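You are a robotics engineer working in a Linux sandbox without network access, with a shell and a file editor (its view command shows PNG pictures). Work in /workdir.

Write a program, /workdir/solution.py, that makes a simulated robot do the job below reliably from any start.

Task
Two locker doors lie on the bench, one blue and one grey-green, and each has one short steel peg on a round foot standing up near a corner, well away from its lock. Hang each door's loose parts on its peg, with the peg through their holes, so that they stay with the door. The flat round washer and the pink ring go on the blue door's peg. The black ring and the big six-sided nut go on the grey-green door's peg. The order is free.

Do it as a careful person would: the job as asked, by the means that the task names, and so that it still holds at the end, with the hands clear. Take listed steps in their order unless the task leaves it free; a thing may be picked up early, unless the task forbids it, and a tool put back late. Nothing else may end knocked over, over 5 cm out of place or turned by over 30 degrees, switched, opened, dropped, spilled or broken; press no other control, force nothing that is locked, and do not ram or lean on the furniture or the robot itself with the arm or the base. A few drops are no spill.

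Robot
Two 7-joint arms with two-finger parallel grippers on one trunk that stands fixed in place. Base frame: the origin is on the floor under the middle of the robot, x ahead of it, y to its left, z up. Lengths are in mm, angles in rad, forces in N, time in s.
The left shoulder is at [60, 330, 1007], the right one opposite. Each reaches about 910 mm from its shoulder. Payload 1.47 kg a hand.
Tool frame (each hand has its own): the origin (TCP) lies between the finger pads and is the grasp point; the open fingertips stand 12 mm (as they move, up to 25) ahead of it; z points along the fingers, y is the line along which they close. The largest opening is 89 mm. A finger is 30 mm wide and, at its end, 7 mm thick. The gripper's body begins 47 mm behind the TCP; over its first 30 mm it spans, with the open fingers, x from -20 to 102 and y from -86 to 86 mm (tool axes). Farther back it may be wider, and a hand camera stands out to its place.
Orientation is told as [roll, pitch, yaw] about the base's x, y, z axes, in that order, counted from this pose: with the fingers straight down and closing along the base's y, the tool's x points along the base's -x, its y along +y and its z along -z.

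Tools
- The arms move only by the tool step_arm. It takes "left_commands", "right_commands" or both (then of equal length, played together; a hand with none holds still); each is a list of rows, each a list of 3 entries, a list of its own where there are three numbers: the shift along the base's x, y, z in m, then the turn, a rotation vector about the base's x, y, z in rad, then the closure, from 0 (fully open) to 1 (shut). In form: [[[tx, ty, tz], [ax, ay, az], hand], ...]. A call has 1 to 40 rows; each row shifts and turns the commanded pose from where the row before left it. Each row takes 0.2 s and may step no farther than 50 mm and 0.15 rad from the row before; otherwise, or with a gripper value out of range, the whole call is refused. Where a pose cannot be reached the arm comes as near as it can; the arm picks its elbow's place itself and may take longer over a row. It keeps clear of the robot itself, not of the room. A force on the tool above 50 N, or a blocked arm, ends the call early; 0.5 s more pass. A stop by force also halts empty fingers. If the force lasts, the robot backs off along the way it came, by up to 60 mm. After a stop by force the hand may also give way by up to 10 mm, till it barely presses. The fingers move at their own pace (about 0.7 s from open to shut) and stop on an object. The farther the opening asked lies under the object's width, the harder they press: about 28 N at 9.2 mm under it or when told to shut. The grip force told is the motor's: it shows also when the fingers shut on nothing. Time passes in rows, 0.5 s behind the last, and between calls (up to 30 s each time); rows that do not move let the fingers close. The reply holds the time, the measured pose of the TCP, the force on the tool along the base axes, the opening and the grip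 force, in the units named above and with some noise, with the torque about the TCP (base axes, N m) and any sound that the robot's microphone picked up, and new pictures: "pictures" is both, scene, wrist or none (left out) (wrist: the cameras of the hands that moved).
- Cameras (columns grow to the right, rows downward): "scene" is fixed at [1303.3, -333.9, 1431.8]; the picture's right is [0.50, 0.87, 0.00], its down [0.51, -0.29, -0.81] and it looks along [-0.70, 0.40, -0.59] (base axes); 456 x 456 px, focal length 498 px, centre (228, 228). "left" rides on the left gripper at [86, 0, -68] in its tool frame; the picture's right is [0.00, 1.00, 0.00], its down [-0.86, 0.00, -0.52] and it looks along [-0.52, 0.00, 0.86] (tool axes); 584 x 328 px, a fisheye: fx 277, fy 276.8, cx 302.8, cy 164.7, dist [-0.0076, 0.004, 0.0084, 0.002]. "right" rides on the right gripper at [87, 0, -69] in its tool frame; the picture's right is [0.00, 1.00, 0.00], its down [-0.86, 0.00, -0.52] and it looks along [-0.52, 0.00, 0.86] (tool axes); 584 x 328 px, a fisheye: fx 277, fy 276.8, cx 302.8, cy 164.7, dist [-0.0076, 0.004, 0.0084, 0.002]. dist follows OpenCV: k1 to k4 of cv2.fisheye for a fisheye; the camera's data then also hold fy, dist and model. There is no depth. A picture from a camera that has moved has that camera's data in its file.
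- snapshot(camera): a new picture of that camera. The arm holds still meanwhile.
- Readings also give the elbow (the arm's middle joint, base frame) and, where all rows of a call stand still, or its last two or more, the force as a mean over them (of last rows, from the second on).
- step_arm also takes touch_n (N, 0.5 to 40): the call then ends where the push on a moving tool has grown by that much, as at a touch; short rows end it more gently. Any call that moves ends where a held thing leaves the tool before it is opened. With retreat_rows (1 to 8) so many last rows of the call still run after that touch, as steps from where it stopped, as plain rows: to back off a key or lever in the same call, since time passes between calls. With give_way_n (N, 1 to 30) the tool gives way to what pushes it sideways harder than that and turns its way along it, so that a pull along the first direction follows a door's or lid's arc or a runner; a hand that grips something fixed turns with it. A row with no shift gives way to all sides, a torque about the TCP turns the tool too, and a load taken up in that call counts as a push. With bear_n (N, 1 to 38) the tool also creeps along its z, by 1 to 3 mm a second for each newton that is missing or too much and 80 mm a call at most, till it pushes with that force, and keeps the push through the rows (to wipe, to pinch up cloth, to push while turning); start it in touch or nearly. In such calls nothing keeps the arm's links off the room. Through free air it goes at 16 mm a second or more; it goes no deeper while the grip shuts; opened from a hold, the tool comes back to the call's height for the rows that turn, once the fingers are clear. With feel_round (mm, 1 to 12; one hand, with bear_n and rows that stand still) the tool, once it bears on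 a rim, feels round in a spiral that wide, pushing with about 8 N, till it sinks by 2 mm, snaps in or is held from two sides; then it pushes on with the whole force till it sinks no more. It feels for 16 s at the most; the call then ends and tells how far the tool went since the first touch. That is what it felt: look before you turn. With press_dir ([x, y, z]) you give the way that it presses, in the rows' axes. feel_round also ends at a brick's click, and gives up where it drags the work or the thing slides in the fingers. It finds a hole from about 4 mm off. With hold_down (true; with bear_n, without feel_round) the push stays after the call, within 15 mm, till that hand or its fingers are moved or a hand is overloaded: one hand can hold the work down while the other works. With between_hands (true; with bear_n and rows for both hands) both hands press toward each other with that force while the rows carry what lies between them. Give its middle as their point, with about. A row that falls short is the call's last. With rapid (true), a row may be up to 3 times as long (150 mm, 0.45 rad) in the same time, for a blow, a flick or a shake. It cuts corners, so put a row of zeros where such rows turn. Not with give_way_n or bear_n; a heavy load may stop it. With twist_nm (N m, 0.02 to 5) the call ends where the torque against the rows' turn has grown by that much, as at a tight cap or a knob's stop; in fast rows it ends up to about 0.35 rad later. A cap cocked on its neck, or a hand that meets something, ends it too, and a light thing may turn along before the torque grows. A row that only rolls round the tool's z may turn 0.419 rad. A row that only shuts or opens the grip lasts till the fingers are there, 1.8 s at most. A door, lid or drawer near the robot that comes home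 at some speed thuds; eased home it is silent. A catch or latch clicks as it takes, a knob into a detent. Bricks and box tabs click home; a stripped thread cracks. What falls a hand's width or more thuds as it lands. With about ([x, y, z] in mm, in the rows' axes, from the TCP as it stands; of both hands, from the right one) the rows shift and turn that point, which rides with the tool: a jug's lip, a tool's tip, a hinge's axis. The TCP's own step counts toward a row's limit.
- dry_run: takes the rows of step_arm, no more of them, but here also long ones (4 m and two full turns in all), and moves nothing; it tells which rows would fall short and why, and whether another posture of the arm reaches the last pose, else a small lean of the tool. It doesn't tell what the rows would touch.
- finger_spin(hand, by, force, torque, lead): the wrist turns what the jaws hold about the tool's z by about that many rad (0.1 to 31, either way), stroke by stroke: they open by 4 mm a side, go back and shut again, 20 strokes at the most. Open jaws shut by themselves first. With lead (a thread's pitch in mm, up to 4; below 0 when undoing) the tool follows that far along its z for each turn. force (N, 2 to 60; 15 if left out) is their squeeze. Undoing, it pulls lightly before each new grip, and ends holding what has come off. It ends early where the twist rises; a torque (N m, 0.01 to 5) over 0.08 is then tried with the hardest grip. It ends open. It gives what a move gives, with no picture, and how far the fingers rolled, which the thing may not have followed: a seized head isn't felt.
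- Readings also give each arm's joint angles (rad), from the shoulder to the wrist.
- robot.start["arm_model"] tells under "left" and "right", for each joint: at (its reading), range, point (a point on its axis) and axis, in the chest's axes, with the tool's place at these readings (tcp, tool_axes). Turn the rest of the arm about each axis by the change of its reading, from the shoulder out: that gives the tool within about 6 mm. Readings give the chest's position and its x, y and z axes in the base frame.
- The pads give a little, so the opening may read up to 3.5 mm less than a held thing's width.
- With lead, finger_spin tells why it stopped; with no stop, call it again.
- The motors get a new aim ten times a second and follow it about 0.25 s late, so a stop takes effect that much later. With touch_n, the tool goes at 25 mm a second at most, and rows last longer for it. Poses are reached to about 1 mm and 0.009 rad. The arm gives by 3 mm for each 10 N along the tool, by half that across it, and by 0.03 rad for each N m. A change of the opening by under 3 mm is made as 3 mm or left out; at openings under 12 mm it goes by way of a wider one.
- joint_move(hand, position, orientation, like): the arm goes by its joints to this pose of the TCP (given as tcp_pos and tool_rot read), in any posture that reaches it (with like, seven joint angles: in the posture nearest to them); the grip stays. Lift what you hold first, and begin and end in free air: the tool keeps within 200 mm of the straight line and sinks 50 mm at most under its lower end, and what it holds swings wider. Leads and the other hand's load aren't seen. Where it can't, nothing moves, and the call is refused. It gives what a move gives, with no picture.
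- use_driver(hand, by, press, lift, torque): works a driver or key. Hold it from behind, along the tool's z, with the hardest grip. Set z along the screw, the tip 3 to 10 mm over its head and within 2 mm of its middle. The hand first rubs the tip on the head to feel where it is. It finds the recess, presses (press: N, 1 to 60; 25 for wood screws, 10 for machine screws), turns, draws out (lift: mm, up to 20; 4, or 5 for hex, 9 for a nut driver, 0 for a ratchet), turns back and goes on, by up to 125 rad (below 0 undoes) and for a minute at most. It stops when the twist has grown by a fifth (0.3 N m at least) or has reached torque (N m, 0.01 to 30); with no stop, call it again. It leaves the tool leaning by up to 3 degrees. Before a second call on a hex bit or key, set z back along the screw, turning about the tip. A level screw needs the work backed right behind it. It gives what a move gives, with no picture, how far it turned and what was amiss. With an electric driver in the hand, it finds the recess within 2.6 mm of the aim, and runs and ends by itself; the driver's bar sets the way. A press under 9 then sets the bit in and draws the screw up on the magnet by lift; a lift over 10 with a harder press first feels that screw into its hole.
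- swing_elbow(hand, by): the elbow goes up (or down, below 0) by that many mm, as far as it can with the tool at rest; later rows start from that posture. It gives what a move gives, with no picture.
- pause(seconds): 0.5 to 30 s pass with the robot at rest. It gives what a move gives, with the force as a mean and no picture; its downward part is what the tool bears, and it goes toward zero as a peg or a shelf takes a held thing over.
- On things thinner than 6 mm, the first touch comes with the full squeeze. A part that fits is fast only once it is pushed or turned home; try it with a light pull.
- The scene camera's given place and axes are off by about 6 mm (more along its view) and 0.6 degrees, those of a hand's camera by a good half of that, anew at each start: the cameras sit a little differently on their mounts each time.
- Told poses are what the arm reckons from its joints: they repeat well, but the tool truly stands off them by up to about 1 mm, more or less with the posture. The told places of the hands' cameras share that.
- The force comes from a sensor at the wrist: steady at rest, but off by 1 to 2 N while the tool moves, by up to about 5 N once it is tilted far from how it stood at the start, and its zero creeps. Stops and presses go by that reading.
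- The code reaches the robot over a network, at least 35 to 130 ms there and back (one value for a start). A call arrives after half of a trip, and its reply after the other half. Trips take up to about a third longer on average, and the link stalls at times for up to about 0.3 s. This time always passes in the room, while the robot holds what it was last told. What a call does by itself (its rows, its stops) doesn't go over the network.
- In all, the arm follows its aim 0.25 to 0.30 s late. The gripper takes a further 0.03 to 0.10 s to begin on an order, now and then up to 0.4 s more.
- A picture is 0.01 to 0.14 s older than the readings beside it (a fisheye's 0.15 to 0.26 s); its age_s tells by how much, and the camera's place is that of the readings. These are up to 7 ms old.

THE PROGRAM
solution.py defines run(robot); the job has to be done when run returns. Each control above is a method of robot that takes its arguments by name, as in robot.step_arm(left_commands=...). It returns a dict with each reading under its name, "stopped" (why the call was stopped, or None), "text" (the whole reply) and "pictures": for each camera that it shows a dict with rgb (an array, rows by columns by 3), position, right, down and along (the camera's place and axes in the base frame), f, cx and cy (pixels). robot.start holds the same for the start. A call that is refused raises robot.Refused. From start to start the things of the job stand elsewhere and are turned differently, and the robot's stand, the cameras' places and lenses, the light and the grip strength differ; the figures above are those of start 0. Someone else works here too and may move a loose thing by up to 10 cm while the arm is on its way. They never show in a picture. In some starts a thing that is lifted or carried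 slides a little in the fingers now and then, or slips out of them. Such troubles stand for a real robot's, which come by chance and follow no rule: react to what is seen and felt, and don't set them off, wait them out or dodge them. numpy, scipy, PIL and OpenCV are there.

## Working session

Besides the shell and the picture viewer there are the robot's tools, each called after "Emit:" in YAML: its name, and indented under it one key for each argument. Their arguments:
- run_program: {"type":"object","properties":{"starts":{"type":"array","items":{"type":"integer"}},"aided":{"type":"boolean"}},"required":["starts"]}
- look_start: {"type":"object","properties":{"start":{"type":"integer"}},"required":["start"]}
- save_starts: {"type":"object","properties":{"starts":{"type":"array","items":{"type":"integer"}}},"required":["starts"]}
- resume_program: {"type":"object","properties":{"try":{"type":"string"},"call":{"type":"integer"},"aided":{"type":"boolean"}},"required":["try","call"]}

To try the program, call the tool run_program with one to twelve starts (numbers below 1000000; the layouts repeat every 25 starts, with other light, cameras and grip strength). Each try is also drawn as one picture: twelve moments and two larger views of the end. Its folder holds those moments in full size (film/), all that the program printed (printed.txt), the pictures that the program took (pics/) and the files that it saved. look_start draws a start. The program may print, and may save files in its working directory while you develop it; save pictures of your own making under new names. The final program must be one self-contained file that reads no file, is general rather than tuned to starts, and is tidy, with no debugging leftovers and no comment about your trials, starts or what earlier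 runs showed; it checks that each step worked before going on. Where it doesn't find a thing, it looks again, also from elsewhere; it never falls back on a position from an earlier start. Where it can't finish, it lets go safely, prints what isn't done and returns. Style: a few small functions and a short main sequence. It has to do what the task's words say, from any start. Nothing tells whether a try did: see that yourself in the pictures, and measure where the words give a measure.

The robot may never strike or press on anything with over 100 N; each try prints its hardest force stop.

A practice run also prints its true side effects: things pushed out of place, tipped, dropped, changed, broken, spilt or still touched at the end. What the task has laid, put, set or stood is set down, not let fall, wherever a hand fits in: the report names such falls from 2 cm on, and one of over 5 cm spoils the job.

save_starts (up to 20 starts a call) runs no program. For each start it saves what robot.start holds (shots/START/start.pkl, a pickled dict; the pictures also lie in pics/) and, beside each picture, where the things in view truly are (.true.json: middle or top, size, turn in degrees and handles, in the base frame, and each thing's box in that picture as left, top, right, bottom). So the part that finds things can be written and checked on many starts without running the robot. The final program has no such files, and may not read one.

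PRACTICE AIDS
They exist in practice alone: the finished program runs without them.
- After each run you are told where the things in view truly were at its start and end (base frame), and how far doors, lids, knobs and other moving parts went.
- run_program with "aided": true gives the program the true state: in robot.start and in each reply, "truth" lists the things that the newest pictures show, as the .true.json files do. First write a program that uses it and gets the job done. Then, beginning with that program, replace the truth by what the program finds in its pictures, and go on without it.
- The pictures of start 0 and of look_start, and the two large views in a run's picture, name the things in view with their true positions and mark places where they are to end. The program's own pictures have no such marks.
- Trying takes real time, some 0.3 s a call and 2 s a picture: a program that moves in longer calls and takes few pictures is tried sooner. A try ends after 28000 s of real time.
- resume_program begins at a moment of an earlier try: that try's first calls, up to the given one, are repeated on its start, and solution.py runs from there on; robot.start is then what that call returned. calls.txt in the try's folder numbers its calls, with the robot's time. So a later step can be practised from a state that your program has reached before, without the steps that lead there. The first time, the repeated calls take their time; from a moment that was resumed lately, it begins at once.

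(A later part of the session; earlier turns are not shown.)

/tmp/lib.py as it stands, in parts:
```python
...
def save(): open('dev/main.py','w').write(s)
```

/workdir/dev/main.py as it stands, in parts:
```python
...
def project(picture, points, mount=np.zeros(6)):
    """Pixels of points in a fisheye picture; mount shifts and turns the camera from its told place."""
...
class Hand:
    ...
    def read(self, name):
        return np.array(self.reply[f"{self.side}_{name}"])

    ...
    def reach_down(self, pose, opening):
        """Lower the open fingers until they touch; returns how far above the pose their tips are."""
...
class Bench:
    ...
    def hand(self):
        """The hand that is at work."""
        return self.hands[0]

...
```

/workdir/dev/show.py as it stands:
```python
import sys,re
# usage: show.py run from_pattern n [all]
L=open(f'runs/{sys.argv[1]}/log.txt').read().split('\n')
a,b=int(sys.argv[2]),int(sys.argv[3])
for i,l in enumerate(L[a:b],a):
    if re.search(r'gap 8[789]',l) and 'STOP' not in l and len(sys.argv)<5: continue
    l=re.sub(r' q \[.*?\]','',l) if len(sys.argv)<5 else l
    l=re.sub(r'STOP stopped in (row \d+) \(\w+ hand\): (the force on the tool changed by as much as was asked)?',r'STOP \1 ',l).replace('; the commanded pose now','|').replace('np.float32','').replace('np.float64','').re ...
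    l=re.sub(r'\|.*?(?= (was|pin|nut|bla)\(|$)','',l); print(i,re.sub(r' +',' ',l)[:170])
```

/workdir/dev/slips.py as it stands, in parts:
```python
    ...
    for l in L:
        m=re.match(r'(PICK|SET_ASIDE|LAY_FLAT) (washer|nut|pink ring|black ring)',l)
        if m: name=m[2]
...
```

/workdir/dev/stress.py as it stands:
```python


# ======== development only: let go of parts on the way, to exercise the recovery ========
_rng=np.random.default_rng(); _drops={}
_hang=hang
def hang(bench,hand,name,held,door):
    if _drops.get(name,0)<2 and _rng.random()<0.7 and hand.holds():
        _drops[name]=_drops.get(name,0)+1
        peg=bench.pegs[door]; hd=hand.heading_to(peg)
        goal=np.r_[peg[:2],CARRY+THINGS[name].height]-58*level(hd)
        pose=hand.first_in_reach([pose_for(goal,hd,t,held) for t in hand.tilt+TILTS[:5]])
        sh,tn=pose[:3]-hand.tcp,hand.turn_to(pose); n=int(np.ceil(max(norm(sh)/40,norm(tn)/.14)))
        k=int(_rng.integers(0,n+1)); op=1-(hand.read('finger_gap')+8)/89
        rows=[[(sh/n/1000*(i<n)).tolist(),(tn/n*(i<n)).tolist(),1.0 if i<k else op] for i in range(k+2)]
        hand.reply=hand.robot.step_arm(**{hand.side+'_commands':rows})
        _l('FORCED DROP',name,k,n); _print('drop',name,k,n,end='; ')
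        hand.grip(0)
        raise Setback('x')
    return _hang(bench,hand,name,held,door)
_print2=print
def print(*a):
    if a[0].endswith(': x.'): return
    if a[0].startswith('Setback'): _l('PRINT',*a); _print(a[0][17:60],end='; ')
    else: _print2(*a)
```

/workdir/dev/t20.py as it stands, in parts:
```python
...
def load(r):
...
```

View /tmp/a.png

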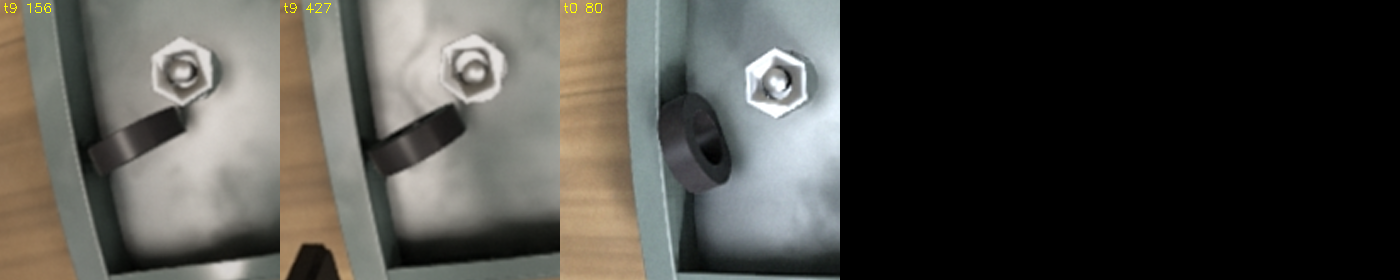

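```bash
cd /workdir && r=028_start9; n=$(grep -n "did not go onto" runs/$r/log.txt | head -1 | cut -d: -f1); m=$(grep -n "^PICK nut" runs/$r/log.txt | awk -F: -v n=$n '$1<n{x=$1} END{print x}'); python3 dev/show.py $r $((m-2)) $((m+34)) | cut -c1-150 | grep -v "^[0-9]* LIFT\|PLAN_GRASP \["
```

```text
545 INSPECT -> [585.07 -385.13 794.98]
546 PICK nut grey-green
548 PLAN_GRASP -> [584.85 -384.31 810.68 -1.31 0.3]
550  704.0 r tcp [585.9 -384.1 865.3] rot [0.0 0.3 1.83] gap 32.8 F [-1.1 -0.1 0.1] 
551  711.1 r tcp [585.1 -385.2 815.6] rot [0.0 0.3 1.83] gap 32.8 F [-0.5 -0.4 -0.5] STOP row 33 nut(585,-386,783 y-135 t180)
552  712.6 r tcp [585.4 -385.1 815.9] rot [0.0 0.3 1.83] gap 32.8 F [-0.7 0.4 -0.5] PIC112 nut(585,-386,783 y-135 t180)
553  713.6 r tcp [585.8 -384.1 819.4] rot [0.0 0.3 1.83] gap 32.8 F [-0.3 0.6 0.3] nut(585,-386,783 y-135 t180)
554  714.7 r tcp [585.1 -384.8 819.2] rot [0.0 0.3 1.83] gap 24.1 F [-0.5 0.5 -0.1] nut(585,-386,783 y-135 t180)
556  715.6 r tcp [586.1 -384.2 822.1] rot [0.0 0.3 1.83] gap 24.1 F [-0.7 0.4 -0.1] nut(586,-386,786 y-135 t180)
557  717.9 r tcp [585.0 -396.3 821.3] rot [0.0 0.3 1.83] gap 24.1 F [-0.7 0.4 -0.3] nut(585,-398,785 y-135 t180)
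558  718.7 r tcp [584.8 -396.2 823.6] rot [0.0 0.3 1.83] gap 24.1 F [-0.9 0.3 -0.3] nut(585,-398,787 y-135 t180)
559  721.1 r tcp [585.2 -396.5 858.6] rot [0.0 0.3 1.83] gap 24.1 F [-0.5 0.4 -0.1] nut(585,-398,823 y-135 t180)
560  722.0 r tcp [585.4 -396.6 859.6] rot [0.0 0.3 1.83] gap 24.1 F [-0.8 0.3 -0.1] nut(585,-398,823 y-135 t180)
562 PICK -> [-3.39 0.59 18.62]
563 HANG nut [-3.39 0.59 18.62] grey-green
564  724.5 r tcp [559.8 -403.4 859.4] rot [-0.0 0.3 3.0] gap 24.1 F [-0.4 0.8 0.3] nut(561,-403,823 y-68 t180)
565  725.9 r tcp [559.9 -403.6 859.5] rot [-0.0 0.3 2.99] gap 24.1 F [-0.2 0.6 0.0] PIC113 nut(561,-403,823 y-68 t180)
566  see 113 nut 0.51 [567.1 -402.47 840.71] d [5.0 2.0 0.0] ERR [6.1 0.5 4.7] tilt 180
567  see 113 peg 0.86 [619.86 -413.11 795.0] d [-0.25 0.0 0.0] ERR [-0.1 0.9 0.0] tilt 0
568 LOWER_ONTO_PEG nut [1.05 -2.12 20.01] [619.86 -413.11 795.0]
569  727.3 r tcp [612.9 -413.8 858.9] rot [0.0 0.3 3.0] gap 24.1 F [-0.8 0.3 0.4] nut(614,-414,823 y-68 t180)
570  728.7 r tcp [612.6 -413.5 859.0] rot [0.0 0.3 3.0] gap 24.1 F [-0.7 0.2 0.0] PIC114 nut(614,-414,823 y-68 t180)
571  see 114 nut 0.46 [619.71 -412.99 840.17] d [0.0 -0.5 0.0] ERR [5.7 1.0 4.2] tilt 180
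572  730.0 r tcp [612.2 -414.5 851.7] rot [0.0 0.3 3.0] gap 24.1 F [-0.6 0.8 0.1] nut(613,-415,815 y-68 t180)
573  731.9 r tcp [613.0 -413.6 845.3] rot [0.0 0.3 3.0] gap 24.1 F [-1.0 0.4 0.5] STOP row 7 nut(614,-414,809 y-68 t180)
574  733.3 r tcp [612.5 -414.3 845.1] rot [0.0 0.3 3.0] gap 24.1 F [-0.8 0.4 0.5] PIC115 nut(614,-415,809 y-68 t180)
575  see 115 nut 0.51 [620.11 -415.04 826.27] d [0.5 -1.25 0.0] ERR [6.1 -0.0 4.3] tilt 180
576 LOWER_ONTO_PEG -> [620.11 -415.04 826.27]
577  734.4 r tcp [612.4 -414.5 846.9] rot [0.0 0.3 3.0] gap 24.1 F [-0.4 0.5 -0.2] nut(614,-415,811 y-68 t180)
578  735.6 r tcp [612.5 -413.9 859.0] rot [0.0 0.3 3.0] gap 24.1 F [-0.6 0.5 -0.3] nut(614,-414,823 y-68 t180)
579  736.4 r tcp [612.6 -413.9 858.8] rot [0.0 0.3 3.0] gap 24.1 F [-0.6 0.7 0.1] nut(614,-414,823 y-68 t180)
580  737.5 r tcp [555.1 -404.1 860.1] rot [0.0 0.3 3.0] gap 24.1 F [-0.7 0.8 0.0] nut(556,-404,822 y-68 t176)
```

```bash
cd /workdir && cat > /tmp/ab.py <<'E'
import re,glob,numpy as np
A=[]
for f in sorted(glob.glob('runs/02[0-8]*/log.txt')):
    L=open(f).read().split('\n')
    for i,l in enumerate(L):
        m=re.match(r'PICK (washer|nut|pink ring|black ring)',l)
        if m and 'None' not in L[i+2]:
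            pose=eval(L[i+2].split('-> ')[1])
            for l2 in L[i+3:i+9]:
                s=re.match(r'\s+([\d.]+) ([lr]) tcp (\[.*?\]) rot (\[.*?\]) gap ([\d.]+).*STOP',l2)
                if s:
                    g=float(s[5]); a=eval(s[3])[2]+0.0027*(g-19)**2*np.cos(pose[4])-pose[2]
                    A.append((round(a,1),m[1],f[5:-8])); break
a=np.array([x[0] for x in A]); print(len(a),np.histogram(a,[-9,-3,-2,-1,0,1,2,2.5,3,4,5,7,50]))
print([x for x in A if 2.5<x[0]<7 or x[0]<-2.5])
E
python3 /tmp/ab.py | sed 's/np.float64//g'
```

```text
339 (array([  1,   4,  17,  55, 131,  71,  10,  13,  13,   2,   2,  20]), array([-9. , -3. , -2. , -1. ,  0. ,  1. ,  2. ,  2.5,  3. ,  4. ,  5. ,
        7. , 50. ]))
[((2.9), 'nut', '020_start59'), ((2.6), 'washer', '020_start69'), ((3.1), 'washer', '021_start14'), ((3.7), 'pink ring', '021_start50'), ((-2.8), 'nut', '021_start50'), ((-6.6), 'black ring', '021_start50'), ((4.2), 'nut', '021_start53'), ((3.6), 'washer', '024_start17'), ((3.7), 'washer', '024_start50'), ((2.7), 'washer', '025_start77'), ((2.6), 'washer', '025_start81'), ((3.4), 'pink ring', '025_start81'), ((3.7), 'pink ring', '025_start81'), ((-3.0), 'nut', '026_start102'), ((3.2), 'washer', '026_start111'), ((3.4), 'washer', '026_start114'), ((2.6), 'washer', '027_start103'), ((3.8), 'washer', '027_start128'), ((2.9), 'pink ring', '028_start0'), ((3.0), 'washer', '028_start1'), ((6.2), 'washer', '028_start1'), ((2.7), 'pink ring', '028_start13'), ((2.6), 'pink ring', '028_start13'), ((3.2), 'pink ring', '028_start15'), ((2.8), 'pink ring', '028_start15'), ((4.1), 'black ring', '028_start15'), ((3.1), 'washer', '028_start16'), ((3.1), 'pink ring', '028_start6'), ((5.4), 'nut', '028_start9'), ((2.6), 'black ring', '028_start9')]
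```

```bash
cd /workdir && python3 - <<'E'
import sys; sys.path.insert(0,'dev'); import ed
ed.rep('''    if hand.reach_down(pose, part.opening) > 10:
        raise''','''    if hand.reach_down(pose, part.opening) > 10 + 2 * slack:  # a part on edge stands higher than a rim
        raise''')
ed.save()
E
sed -i "s/if _drops.get(name,0)<2 and _rng.random()<0.7 and hand.holds():/if name!='washer' and _drops.get(name,0)<2 and _rng.random()<0.85 and hand.holds():/; s/k=int(_rng.integers(0,n+1))/k=int(_rng.integers(max(n-4,0),n+1))/" dev/stress.py
cat dev/main.py dev/hook.py dev/stress.py > solution.py && python3 -c "import solution"
```

```text
(no output)
```

Emit:
run_program:
  starts: [0,9,5,8,11,18]
  aided: true

```text
start 0: the program ran to its end; ended at 1178 s after 637 calls; force stops 0; side effects: big nut tipped; picture: runs/029_start0/film.png
truly, at the start (base frame, mm): washer middle [722.0, 383.0, 781.0], turned 85.0 degrees; blue locker door's stay stud middle [754.0, 145.0, 796.0], turned -90.0 degrees; handle ring middle [624.0, 8.0, 786.0], turned -152.0 degrees; black handle ring middle [850.0, -165.0, 786.0], turned -94.0 degrees; teal locker door's stay stud middle [754.0, -325.0, 796.0], turned -90.0 degrees; big nut middle [692.0, -120.0, 786.0], turned -154.0 degrees; near latch rod of the blue locker door middle [756.0, -13.0, 793.0], slid to 0.0 (shut 0.0, open 16.0)
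truly, at the end (base frame, mm): washer middle [753.0, 146.0, 796.0], turned 64.0 degrees; blue locker door's stay stud middle [754.0, 145.0, 796.0], turned -90.0 degrees; handle ring middle [753.0, 146.0, 804.0], turned -75.0 degrees; black handle ring middle [754.0, -328.0, 801.0], turned -71.0 degrees; teal locker door's stay stud middle [754.0, -325.0, 796.0], turned -90.0 degrees; big nut middle [754.0, -328.0, 801.0], turned -131.0 degrees; near latch rod of the teal locker door middle [756.0, -483.0, 793.0], slid to 0.0 (shut 0.0, open 16.0)
truly, parts that move: near latch rod of the blue locker door slides from 0 (shut) to 16 (open) mm: 0 at the start, 0 to 0 on the way, 0 at the end; near latch rod of the teal locker door slides from 0 (shut) to 16 (open) mm: 0 at the start, 0 to 0 on the way, 0 at the end; middle bench drawer slides from 0 (shut) to 328 (open) mm: 0 at the start, 0 to 0 on the way, 0 at the end; right bench drawer slides from 0 (shut) to 328 (open) mm: 0 at the start, 0 to 0 on the way, 0 at the end; far latch rod of the teal locker door slides from 0 (shut) to 16 (open) mm: 0 at the start, 0 to 0 on the way, 0 at the end; latch spindle of the blue locker door turns from 0 (shut) to 60 (open) degrees: 0 at the start, 0 to 0 on the way, 0 at the end; far latch rod of the blue locker door slides from 0 (shut) to 16 (open) mm: -0 at the start, -0 to -0 on the way, 0 at the end; left bench drawer slides from 0 (shut) to 328 (open) mm: 0 at the start, 0 to 0 on the way, 0 at the end
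drop pink ring 3 5; pink ring: it lay on something and may be h; drop nut 4 6; drop nut 10 10; nut: it did not come up with the fingers.; nut: there was no room for the fingers.; nut: it did not go onto the peg.; black ring: it has to be taken by its flats; black ring: it has to be taken by its flats; drop black ring 6 6; black ring: there was no room for the finge; black ring: it has to be taken by its flats; black ring: it has to be taken by its flats; drop black ring 4 4; black ring: the fingers did not get it.; black ring: the fingers did not get it.; TRUE washer [-1, 1] z795 t0 | pink ring [-1, 1] z798 t0 | nut [0, -3] z795 t180 | black ring [0, -3] z795 t0

start 9: the program ran to its end; ended at 962 s after 522 calls; force stops 0; side effects: black ring tipped; picture: runs/029_start9/film.png
truly, at the start (base frame, mm): washer middle [544.0, 185.0, 781.0], turned -83.0 degrees; blue locker door's stay stud middle [620.0, 56.0, 796.0], turned -90.0 degrees; handle ring middle [556.0, -241.0, 786.0], turned 89.0 degrees; black handle ring middle [758.0, -296.0, 786.0], turned 75.0 degrees; teal locker door's stay stud middle [620.0, -414.0, 796.0], turned -90.0 degrees; big nut middle [703.0, -306.0, 786.0], turned 80.0 degrees; near latch rod of the blue locker door middle [622.0, -102.0, 793.0], slid to 0.0 (shut 0.0, open 16.0)
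truly, at the end (base frame, mm): blue locker door's stay stud middle [620.0, 56.0, 796.0], turned -90.0 degrees; handle ring middle [620.0, 57.0, 804.0], turned 86.0 degrees; black handle ring middle [621.0, -412.0, 801.0], turned -130.0 degrees; teal locker door's stay stud middle [620.0, -414.0, 796.0], turned -90.0 degrees; big nut middle [621.0, -412.0, 801.0], turned 50.0 degrees; slotted screw middle [660.0, -544.0, 822.0], turned 90.0 degrees; near latch rod of the teal locker door middle [622.0, -572.0, 793.0], slid to -0.0 (shut 0.0, open 16.0); lock cover middle [760.0, -544.0, 804.0], turned -90.0 degrees; teal locker door middle [760.0, -499.0, 795.0], turned -90.0 degrees
truly, parts that move: near latch rod of the blue locker door slides from 0 (shut) to 16 (open) mm: 0 at the start, 0 to 0 on the way, 0 at the end; near latch rod of the teal locker door slides from 0 (shut) to 16 (open) mm: 0 at the start, 0 to 0 on the way, -0 at the end; middle bench drawer slides from 0 (shut) to 328 (open) mm: 0 at the start, 0 to 0 on the way, 0 at the end; right bench drawer slides from 0 (shut) to 328 (open) mm: 0 at the start, 0 to 0 on the way, 0 at the end; far latch rod of the teal locker door slides from 0 (shut) to 16 (open) mm: 0 at the start, 0 to 0 on the way, -0 at the end; latch spindle of the blue locker door turns from 0 (shut) to 60 (open) degrees: 0 at the start, 0 to 0 on the way, 0 at the end; far latch rod of the blue locker door slides from 0 (shut) to 16 (open) mm: -0 at the start, -0 to -0 on the way, 0 at the end; left bench drawer slides from 0 (shut) to 328 (open) mm: 0 at the start, 0 to 0 on the way, 0 at the end
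washer: stopped in row 3 (left hand): the h; drop pink ring 7 7; black ring: it has to be taken by its flats; drop black ring 3 6; black ring: it has to be taken by its flats; black ring: it has to be taken by its flats; black ring: it had to be laid flat.; black ring: it has to be taken by its flats; drop black ring 3 7; black ring: it had to be laid flat.; TRUE washer [0, 1] z795 t180 | pink ring [0, 1] z798 t0 | nut [1, 2] z795 t0 | black ring [1, 2] z795 t180

start 5: the program ran to its end; ended at 1672 s after 894 calls; force stops 0; side effects: none; picture: runs/029_start5/film.png
truly, at the start (base frame, mm): washer middle [710.0, 529.0, 781.0], turned 172.0 degrees; blue locker door's stay stud middle [620.0, 184.0, 796.0], turned -90.0 degrees; handle ring middle [548.0, -88.0, 786.0], turned 84.0 degrees; black handle ring middle [766.0, -102.0, 786.0], turned 127.0 degrees; teal locker door's stay stud middle [620.0, -286.0, 796.0], turned -90.0 degrees; big nut middle [596.0, -142.0, 786.0], turned -3.0 degrees; near latch rod of the blue locker door middle [622.0, 26.0, 793.0], slid to 0.0 (shut 0.0, open 16.0); near latch rod of the teal locker door middle [622.0, -444.0, 793.0], slid to 0.0 (shut 0.0, open 16.0)
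truly, at the end (base frame, mm): blue locker door's stay stud middle [620.0, 184.0, 796.0], turned -90.0 degrees; handle ring middle [618.0, 186.0, 804.0], turned 84.0 degrees; black handle ring middle [621.0, -284.0, 801.0], turned -176.0 degrees; teal locker door's stay stud middle [620.0, -287.0, 796.0], turned -90.0 degrees; big nut middle [621.0, -284.0, 801.0], turned 4.0 degrees; near latch rod of the teal locker door middle [622.0, -445.0, 793.0], slid to 0.0 (shut 0.0, open 16.0); slotted screw middle [660.0, -416.0, 822.0], turned 90.0 degrees; lock cover middle [760.0, -416.0, 804.0], turned -90.0 degrees; teal locker door middle [760.0, -371.0, 795.0], turned -90.0 degrees; right bench drawer middle [640.0, -684.0, 650.0], slid to 0.0 (shut 0.0, open 328.0)
truly, parts that move: near latch rod of the blue locker door slides from 0 (shut) to 16 (open) mm: 0 at the start, 0 to 0 on the way, 0 at the end; near latch rod of the teal locker door slides from 0 (shut) to 16 (open) mm: 0 at the start, 0 to 0 on the way, 0 at the end; right bench drawer slides from 0 (shut) to 328 (open) mm: 0 at the start, 0 to 0 on the way, 0 at the end; far latch rod of the teal locker door slides from 0 (shut) to 16 (open) mm: 0 at the start, 0 to 0 on the way, 0 at the end; middle bench drawer slides from 0 (shut) to 328 (open) mm: 0 at the start, 0 to 0 on the way, 0 at the end; far latch rod of the blue locker door slides from 0 (shut) to 16 (open) mm: -0 at the start, -0 to -0 on the way, 0 at the end; latch spindle of the blue locker door turns from 0 (shut) to 60 (open) degrees: 0 at the start, 0 to 0 on the way, 0 at the end; left bench drawer slides from 0 (shut) to 328 (open) mm: 0 at the start, 0 to 0 on the way, 0 at the end
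washer: the fingers did not get it.; drop pink ring 4 8; pink ring: it did not come up with the fing; pink ring: it did not come up with the fing; pink ring: it did not come up with the fing; pink ring: it had to be laid flat.; pink ring: it had to be laid flat.; drop pink ring 2 6; drop nut 0 4; drop nut 3 5; nut: it did not come up with the fingers.; black ring: it has to be taken by its flats; black ring: it has to be taken by its flats; drop black ring 6 7; black ring: there was no room for the finge; drop black ring 5 5; TRUE washer [-1, 1] z795 t0 | pink ring [-2, 2] z798 t0 | nut [1, 3] z795 t0 | black ring [1, 3] z795 t0

start 8: the program ran to its end; ended at 700 s after 373 calls; force stops 0; side effects: none; picture: runs/029_start8/film.png
truly, at the start (base frame, mm): washer middle [664.0, 369.0, 781.0], turned 79.0 degrees; blue locker door's stay stud middle [591.0, 145.0, 796.0], turned -90.0 degrees; handle ring middle [728.0, -143.0, 786.0], turned -111.0 degrees; black handle ring middle [906.0, -168.0, 786.0], turned -151.0 degrees; teal locker door's stay stud middle [591.0, -325.0, 796.0], turned -90.0 degrees; big nut middle [537.0, -160.0, 786.0], turned 75.0 degrees; slotted screw middle [631.0, -455.0, 822.0], turned 90.0 degrees; near latch rod of the teal locker door middle [593.0, -483.0, 793.0], slid to 0.0 (shut 0.0, open 16.0); teal locker door middle [731.0, -410.0, 795.0], turned -90.0 degrees; lock cover middle [731.0, -455.0, 804.0], turned -90.0 degrees; near latch rod of the blue locker door middle [593.0, -13.0, 793.0], slid to 0.0 (shut 0.0, open 16.0); middle bench drawer middle [640.0, -190.0, 650.0], slid to 0.0 (shut 0.0, open 328.0); latch spindle of the blue locker door middle [731.0, 15.0, 809.0], turned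 to 0.0 degrees (shut 0.0, open 60.0); blue locker door middle [731.0, 60.0, 795.0], turned -90.0 degrees; far latch rod of the teal locker door middle [869.0, -483.0, 793.0], slid to 0.0 (shut 0.0, open 16.0)
truly, at the end (base frame, mm): washer middle [590.0, 145.0, 796.0], turned 48.0 degrees; blue locker door's stay stud middle [591.0, 145.0, 796.0], turned -90.0 degrees; handle ring middle [590.0, 146.0, 804.0], turned -58.0 degrees; black handle ring middle [591.0, -323.0, 801.0], turned 177.0 degrees; teal locker door's stay stud middle [591.0, -325.0, 796.0], turned -90.0 degrees; big nut middle [591.0, -323.0, 802.0], turned -3.0 degrees; near latch rod of the teal locker door middle [593.0, -483.0, 793.0], slid to 0.0 (shut 0.0, open 16.0); slotted screw middle [631.0, -455.0, 822.0], turned 90.0 degrees; lock cover middle [731.0, -455.0, 804.0], turned -90.0 degrees; teal locker door middle [731.0, -410.0, 795.0], turned -90.0 degrees; right bench drawer middle [640.0, -684.0, 650.0], slid to 0.0 (shut 0.0, open 328.0)
truly, parts that move: near latch rod of the teal locker door slides from 0 (shut) to 16 (open) mm: 0 at the start, 0 to 0 on the way, 0 at the end; near latch rod of the blue locker door slides from 0 (shut) to 16 (open) mm: 0 at the start, 0 to 0 on the way, 0 at the end; middle bench drawer slides from 0 (shut) to 328 (open) mm: 0 at the start, 0 to 0 on the way, 0 at the end; latch spindle of the blue locker door turns from 0 (shut) to 60 (open) degrees: 0 at the start, 0 to 0 on the way, 0 at the end; far latch rod of the teal locker door slides from 0 (shut) to 16 (open) mm: 0 at the start, 0 to 0 on the way, 0 at the end; right bench drawer slides from 0 (shut) to 328 (open) mm: 0 at the start, 0 to 0 on the way, 0 at the end; far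 latch rod of the blue locker door slides from 0 (shut) to 16 (open) mm: -0 at the start, -0 to -0 on the way, 0 at the end; plates drawer slides from 0 (shut) to 131 (open) mm: 0 at the start, 0 to 0 on the way, 0 at the end
drop pink ring 4 8; pink ring: there was no room for the finger; pink ring: there was no room for the finger; drop pink ring 9 10; drop nut 2 5; nut: there was no room for the fingers.; drop nut 5 5; black ring: it has to be taken by its flats; TRUE washer [-1, 0] z795 t0 | pink ring [-1, 1] z798 t0 | nut [0, 2] z795 t0 | black ring [0, 2] z795 t0

start 11: the program ran to its end; ended at 1128 s after 622 calls; force stops 0; side effects: pink ring tipped; big nut tipped; picture: runs/029_start11/film.png
truly, at the start (base frame, mm): washer middle [734.0, 435.0, 781.0], turned -100.0 degrees; blue locker door's stay stud middle [670.0, 162.0, 796.0], turned -90.0 degrees; handle ring middle [685.0, -193.0, 786.0], turned -17.0 degrees; black handle ring middle [860.0, -134.0, 786.0], turned 75.0 degrees; teal locker door's stay stud middle [670.0, -308.0, 796.0], turned -90.0 degrees; big nut middle [569.0, -172.0, 786.0], turned -131.0 degrees; near latch rod of the blue locker door middle [672.0, 4.0, 793.0], slid to 0.0 (shut 0.0, open 16.0); latch spindle of the blue locker door middle [810.0, 32.0, 809.0], turned to 0.0 degrees (shut 0.0, open 60.0)
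truly, at the end (base frame, mm): washer middle [670.0, 160.0, 796.0], turned -162.0 degrees; blue locker door's stay stud middle [670.0, 162.0, 796.0], turned -90.0 degrees; handle ring middle [668.0, 161.0, 804.0], turned -16.0 degrees; black handle ring middle [669.0, -306.0, 801.0], turned 63.0 degrees; teal locker door's stay stud middle [670.0, -308.0, 796.0], turned -90.0 degrees; big nut middle [669.0, -306.0, 802.0], turned 63.0 degrees; near latch rod of the teal locker door middle [672.0, -466.0, 793.0], slid to 0.0 (shut 0.0, open 16.0); slotted screw middle [710.0, -438.0, 822.0], turned 90.0 degrees; lock cover middle [810.0, -438.0, 804.0], turned -90.0 degrees; teal locker door middle [810.0, -393.0, 795.0], turned -90.0 degrees
truly, parts that move: near latch rod of the blue locker door slides from 0 (shut) to 16 (open) mm: 0 at the start, 0 to 0 on the way, 0 at the end; latch spindle of the blue locker door turns from 0 (shut) to 60 (open) degrees: 0 at the start, 0 to 0 on the way, 0 at the end; near latch rod of the teal locker door slides from 0 (shut) to 16 (open) mm: 0 at the start, 0 to 0 on the way, 0 at the end; right bench drawer slides from 0 (shut) to 328 (open) mm: 0 at the start, 0 to 0 on the way, 0 at the end; far latch rod of the teal locker door slides from 0 (shut) to 16 (open) mm: 0 at the start, 0 to 0 on the way, 0 at the end; middle bench drawer slides from 0 (shut) to 328 (open) mm: 0 at the start, 0 to 0 on the way, 0 at the end; far latch rod of the blue locker door slides from 0 (shut) to 16 (open) mm: -0 at the start, -0 to -0 on the way, 0 at the end; left bench drawer slides from 0 (shut) to 328 (open) mm: 0 at the start, 0 to 0 on the way, 0 at the end
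washer: stopped in row 8 (left hand): the h; washer: the fingers did not get it.; drop pink ring 9 9; drop pink ring 3 3; pink ring: there was no room for the finger; pink ring: stopped in row 8 (left hand): th; pink ring: it had to be laid flat.; drop nut 2 4; drop nut 3 6; nut: it lay on something and may be held as; nut: it did not come up with the fingers.; nut: it did not come up with the fingers.; drop black ring 7 8; black ring: there was no room for the finge; black ring: there was no room for the finge; drop black ring 0 1; TRUE washer [0, -2] z795 t180 | pink ring [-2, -1] z798 t180 | nut [-1, 2] z795 t180 | black ring [-1, 2] z795 t0

start 18: the program ran to its end; ended at 5371 s after 2706 calls; force stops 0; side effects: pink ring tipped; black ring tipped; picture: runs/029_start18/film.png
truly, at the start (base frame, mm): washer middle [652.0, 226.0, 781.0], turned -32.0 degrees; blue locker door's stay stud middle [720.0, 105.0, 796.0], turned -90.0 degrees; handle ring middle [792.0, -252.0, 786.0], turned -116.0 degrees; black handle ring middle [858.0, -163.0, 786.0], turned -11.0 degrees; teal locker door's stay stud middle [720.0, -365.0, 796.0], turned -90.0 degrees; big nut middle [648.0, -203.0, 786.0], turned 168.0 degrees; near latch rod of the blue locker door middle [722.0, -53.0, 793.0], slid to 0.0 (shut 0.0, open 16.0); slotted screw middle [760.0, -495.0, 822.0], turned 90.0 degrees; near latch rod of the teal locker door middle [722.0, -523.0, 793.0], slid to 0.0 (shut 0.0, open 16.0)
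truly, at the end (base frame, mm): washer middle [721.0, 116.0, 796.0], turned -42.0 degrees; blue locker door's stay stud middle [722.0, 117.0, 796.0], turned -90.0 degrees; handle ring middle [766.0, -27.0, 801.0], turned -176.0 degrees; black handle ring middle [766.0, -238.0, 798.0], turned 98.0 degrees; teal locker door's stay stud middle [720.0, -365.0, 796.0], turned -90.0 degrees; big nut middle [720.0, -365.0, 801.0], turned 117.0 degrees; near latch rod of the teal locker door middle [722.0, -523.0, 793.0], slid to 0.0 (shut 0.0, open 16.0); slotted screw middle [760.0, -495.0, 822.0], turned 90.0 degrees
truly, parts that move: near latch rod of the blue locker door slides from 0 (shut) to 16 (open) mm: 0 at the start, 0 to 0.1 on the way, 0.1 at the end; near latch rod of the teal locker door slides from 0 (shut) to 16 (open) mm: 0 at the start, 0 to 0 on the way, 0 at the end; middle bench drawer slides from 0 (shut) to 328 (open) mm: 0 at the start, 0 to 0 on the way, 0 at the end; far latch rod of the teal locker door slides from 0 (shut) to 16 (open) mm: 0 at the start, 0 to 0 on the way, -0 at the end; latch spindle of the blue locker door turns from 0 (shut) to 60 (open) degrees: 0 at the start, 0 to 0.2 on the way, 0.2 at the end; far latch rod of the blue locker door slides from 0 (shut) to 16 (open) mm: -0 at the start, -0 to 0.1 on the way, 0.1 at the end; left bench drawer slides from 0 (shut) to 328 (open) mm: 0 at the start, 0 to 0 on the way, 0 at the end; vice jaw slides from 0 (shut) to 80 (open) mm: 0 at the start, 0 to 0 on the way, 0 at the end
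pink ring: the fingers did not get it.; drop pink ring 6 10; pink ring: it did not come up with the fing; pink ring: it did not come up with the fing; pink ring: it did not come up with the fing; pink ring: it did not come up with the fing; pink ring: it did not come up with the fing; pink ring: it did not come up with the fing; pink ring: it did not come up with the fing; pink ring: it did not come up with the fing; pink ring: it did not come up with the fing; pink ring: it did not come up with the fing; pink ring: it did not come up with the fing; pink ring: it did not come up with the fing; pink ring: it did not come up with the fing; pink ring: it did not come up with the fing; drop nut 1 4; drop nut 1 3; nut: it had to be laid flat.; nut: it had to be laid flat.; black ring: it has to be taken by its flats; black ring: it has to be taken by its flats; drop black ring 5 8; black ring: it had to be laid flat.; black ring: it did not come up with the fin; black ring: it did not come up with the fin; black ring: it did not come up with the fin; black ring: it did not come up with the fin; black ring: it did not come up with the fin; black ring: it did not come up with the fin; black ring: it did not come up with the fin; black ring: it did not come up with the fin; black ring: it did not come up with the fin; black ring: it did not come up with the fin; black ring: it did not come up with the fin; black ring: it did not come up with the fin; The pink ring is NOT seen on the blue door's peg.
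The black ring is NOT seen on the grey-green door's peg.
TRUE washer [-1, -1] z795 t0 | pink ring [44, -144] z774 t90 | nut [0, 0] z795 t0 | black ring [46, 127] z771 t90
```

```bash
cd /workdir; r=029_start18; f(){ sed -n "$1,\$p" runs/$r/log.txt | grep -E -B1 "^(SET_ASIDE [pb]|PLAN_GRASP ->|LIFT$)" | grep -E "^(SET_ASIDE [pb]|PLAN_GRASP ->|  )" | grep -v "gap 8[89]" | sed -E 's/ q \[[^]]*\]//; s/STOP stopped[^;]*;[^(]* (\w\w\w\()/STOP \1/; s/ rot \[[^]]*\]//; s/, / /g' | cut -c1-120 | head -$2; }; f $(grep -n "FORCED DROP pink" runs/$r/log.txt | head -1 | cut -d: -f1) 15; echo; f $(grep -n "FORCED DROP black" runs/$r/log.txt | head -1 | cut -d: -f1) 15; grep -E "^SET_ASIDE [pb]" runs/$r/log.txt | sed -E 's/SET_ASIDE //; s/\.[0-9]+//g; s/, 795//; s/ ring//' | tr '\n' ' '
```

```text
SET_ASIDE pink ring [736.15 -27.42 795.0]
PLAN_GRASP -> [730.77 -28.08 807.36 0.12 0.15]
   449.1 r tcp [733.7 -34.5 814.9] gap 20.4 F [0.6 -5.9 4.8]   pin(745,-30,774 y-176 t89)
SET_ASIDE pink ring [731.15 -28.65 795.0]
PLAN_GRASP -> [727.24 -30.41 806.77 0.42 0.1]
   618.3 r tcp [731.1 -39.2 810.8] gap 22.9 F [3.9 -6.2 0.6]   pin(751,-27,776 y-161 t88)
SET_ASIDE pink ring [731.43 -28.76 795.0]
PLAN_GRASP -> [722.0 -32.99 806.77 0.42 0.1]
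   765.4 r tcp [723.7 -36.6 811.2] gap 20.7 F [2.3 -1.8 0.0]   pin(751,-24,774 y-158 t85)
SET_ASIDE pink ring [731.98 -28.9 795.0]
PLAN_GRASP -> [727.69 -33.52 806.77 0.82 0.1]
   936.7 r tcp [728.8 -37.8 812.4] gap 40.0 F [1.6 -2.4 2.0]   pin(751,-23,774 y-166 t90)
SET_ASIDE pink ring [731.98 -28.47 795.0]
PLAN_GRASP -> [723.67 -28.65 806.77 0.02 0.1]
  1091.0 r tcp [724.0 -31.1 811.3] gap 18.9 F [-0.8 -2.9 1.0]   pin(751,-27,775 y-179 t89)

SET_ASIDE black ring [691.49 -279.84 795.0]
PLAN_GRASP -> [691.49 -279.84 805.4 1.58 0.0]
  3308.8 r tcp [691.7 -281.0 806.7] gap 40.7 F [0.3 0.4 -1.1]   bla(692,-284,771 y-175 t87)
SET_ASIDE black ring [776.77 -87.87 795.0]
PLAN_GRASP -> [775.95 -88.96 808.32 0.93 0.25]
  3463.6 r tcp [775.9 -89.4 838.5] gap 0.0 F [0.4 0.4 -0.1]   
SET_ASIDE black ring [771.37 -8.34 795.0]
PLAN_GRASP -> [770.86 -9.4 809.24 1.12 0.4]
  3655.4 r tcp [765.9 -4.0 834.8] gap 11.5 F [-7.3 3.6 1.6]   pin(766,-26,774 y-176 t90)
SET_ASIDE black ring [817.87 -59.09 795.0]
PLAN_GRASP -> [811.26 -59.37 809.24 0.04 0.4]
  3828.7 r tcp [810.8 -59.5 840.1] gap 0.0 F [0.1 -0.2 0.8]   
SET_ASIDE black ring [819.24 -60.38 795.0]
PLAN_GRASP -> [817.58 -60.79 809.4 0.24 0.45]
  4003.8 r tcp [817.9 -60.4 841.1] gap 0.0 F [0.4 -0.6 0.6]   
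pink [736, -27] pink [731, -28] pink [731, -28] pink [731, -28] pink [731, -28] pink [731, -28] pink [731, -29] pink [719, -32] pink [720, -32] pink [733, -33] pink [736, -31] pink [735, -31] pink [737, -32] pink [735, -32] black [691, -279] black [776, -87] black [771, -8] black [817, -59] black [819, -60] black [820, -60] black [820, -60] black [819, -59] black [817, -58] black [818, -60] black [820, -60] black [820, -59] black [819, -61] 
```

```bash
cd /workdir && python3 - <<'E'
import sys,pickle; sys.path.insert(0,'dev')
import main as M, numpy as np, cv2
T=[]
for r,name,mx in (('029_start18','pink ring',4),('029_start5','pink ring',4)):
    P=pickle.load(open(f'runs/{r}/log.pkl','rb')); last=None; k=0
    for p in P:
        t=p['truth'].get(name)
        if not t or not 10<t['tilt']<170: continue
        c=np.array(t['centre'],float); d=np.linalg.norm(p['position']-c); q=M.project(p,c,p['mount'])
        key=(np.round(c/6).tolist(),t['tilt']//20)
        if d<240 and 80<q[0]<500 and 60<q[1]<270 and key!=last and k<mx:
            last=key; k+=1; print(r,p['n'],c,t['tilt'],t['yaw'])
            A=np.array([[1.4,0,140-1.4*q[0]],[0,1.4,140-1.4*q[1]]]); im=cv2.warpAffine(np.ascontiguousarray(p['rgb']),A,(280,280),flags=cv2.INTER_CUBIC)
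            cv2.putText(im,f"{r[-2:]} {p['n']}",(3,12),0,.45,(255,255,0),1); T.append(im)
T+=[T[0]*0]*(-len(T)%4)
cv2.imwrite('/tmp/a.png',np.vstack([np.hstack(T[i:i+4]) for i in range(0,len(T),4)])[...,::-1])
E
r=029_start18; n=$(grep -n "^SET_ASIDE black" runs/$r/log.txt | head -1 | cut -d: -f1); python3 dev/show.py $r $((n+4)) $((n+26)) | grep -v "BARE\|LET_GO" | cut -c1-140
```

```text
029_start18 46 [743. -35. 801.] 90 141.0
029_start18 73 [744. -26. 801.] 90 -179.0
029_start18 99 [749. -23. 801.] 90 -168.0
029_start18 220 [764. -25. 801.] 90 178.0
029_start5 41 [569.  71. 801.] 90 136.0
029_start5 120 [554.  90. 801.] 90 103.0
029_start5 143 [689. 309. 798.] 90 98.0
2074  3297.3 r tcp [691.6 -280.4 860.3] rot [0.0 0.0 -1.56] gap 72.9 F [0.3 0.3 -1.0] 
2075  3306.1 r tcp [692.1 -280.5 798.0] rot [0.0 0.0 -1.56] gap 72.9 F [0.6 0.2 -0.6] STOP row 40 
2076  3307.0 r tcp [691.6 -280.6 806.7] rot [0.0 0.0 -1.56] gap 72.9 F [0.1 0.4 -1.1] 
2077  3308.8 r tcp [691.7 -281.0 806.7] rot [0.0 0.0 -1.56] gap 40.7 F [0.3 0.4 -1.1] bla(692,-284,771 y-175 t87)
2078 LIFT
2079  3309.6 r tcp [692.0 -280.1 810.1] rot [0.0 0.0 -1.56] gap 40.7 F [0.3 0.4 -1.1] bla(692,-283,775 y-175 t87)
2080  3311.9 r tcp [692.2 -268.1 809.7] rot [0.0 0.0 -1.56] gap 40.7 F [0.3 0.3 -0.7] bla(692,-271,774 y-175 t87)
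2081  3312.8 r tcp [692.1 -268.3 811.9] rot [0.0 0.0 -1.56] gap 40.7 F [0.3 0.4 -1.0] bla(692,-271,776 y-175 t87)
2082  3315.6 r tcp [691.7 -268.5 855.5] rot [0.0 0.0 -1.56] gap 40.7 F [0.3 0.2 -1.0] bla(692,-271,820 y-175 t87)
2083  3316.4 r tcp [692.3 -267.6 855.9] rot [0.0 0.0 -1.56] gap 40.7 F [0.3 0.3 -1.0] bla(692,-270,820 y-175 t87)
2084 LIFT -> True
2086  3317.7 r tcp [692.3 -267.6 856.0] rot [0.0 0.0 -1.56] gap 40.7 F [0.3 0.1 -1.1] bla(692,-270,820 y-175 t87)
2087  3318.6 r tcp [692.3 -267.6 855.9] rot [0.0 0.0 -1.56] gap 40.7 F [0.4 0.3 -1.2] bla(692,-270,820 y-175 t87)
2090  3321.6 r tcp [767.3 -237.3 853.6] rot [-0.0 0.05 -3.01] gap 40.7 F [0.2 0.4 -0.8] bla(764,-237,818 y106 t85)
2091  3328.9 r tcp [767.1 -237.5 806.9] rot [-0.0 0.05 -3.01] gap 40.7 F [0.2 0.2 -0.3] STOP row 33 bla(764,-237,771 y106 t85)
2092  3329.9 r tcp [767.1 -237.5 806.9] rot [-0.0 0.05 -3.01] gap 50.3 F [0.3 0.3 -0.6] bla(766,-238,771 y98 t90)
2093  3331.4 r tcp [766.9 -237.5 856.8] rot [-0.0 0.05 -3.01] gap 50.3 F [0.0 0.0 -0.9] 
```

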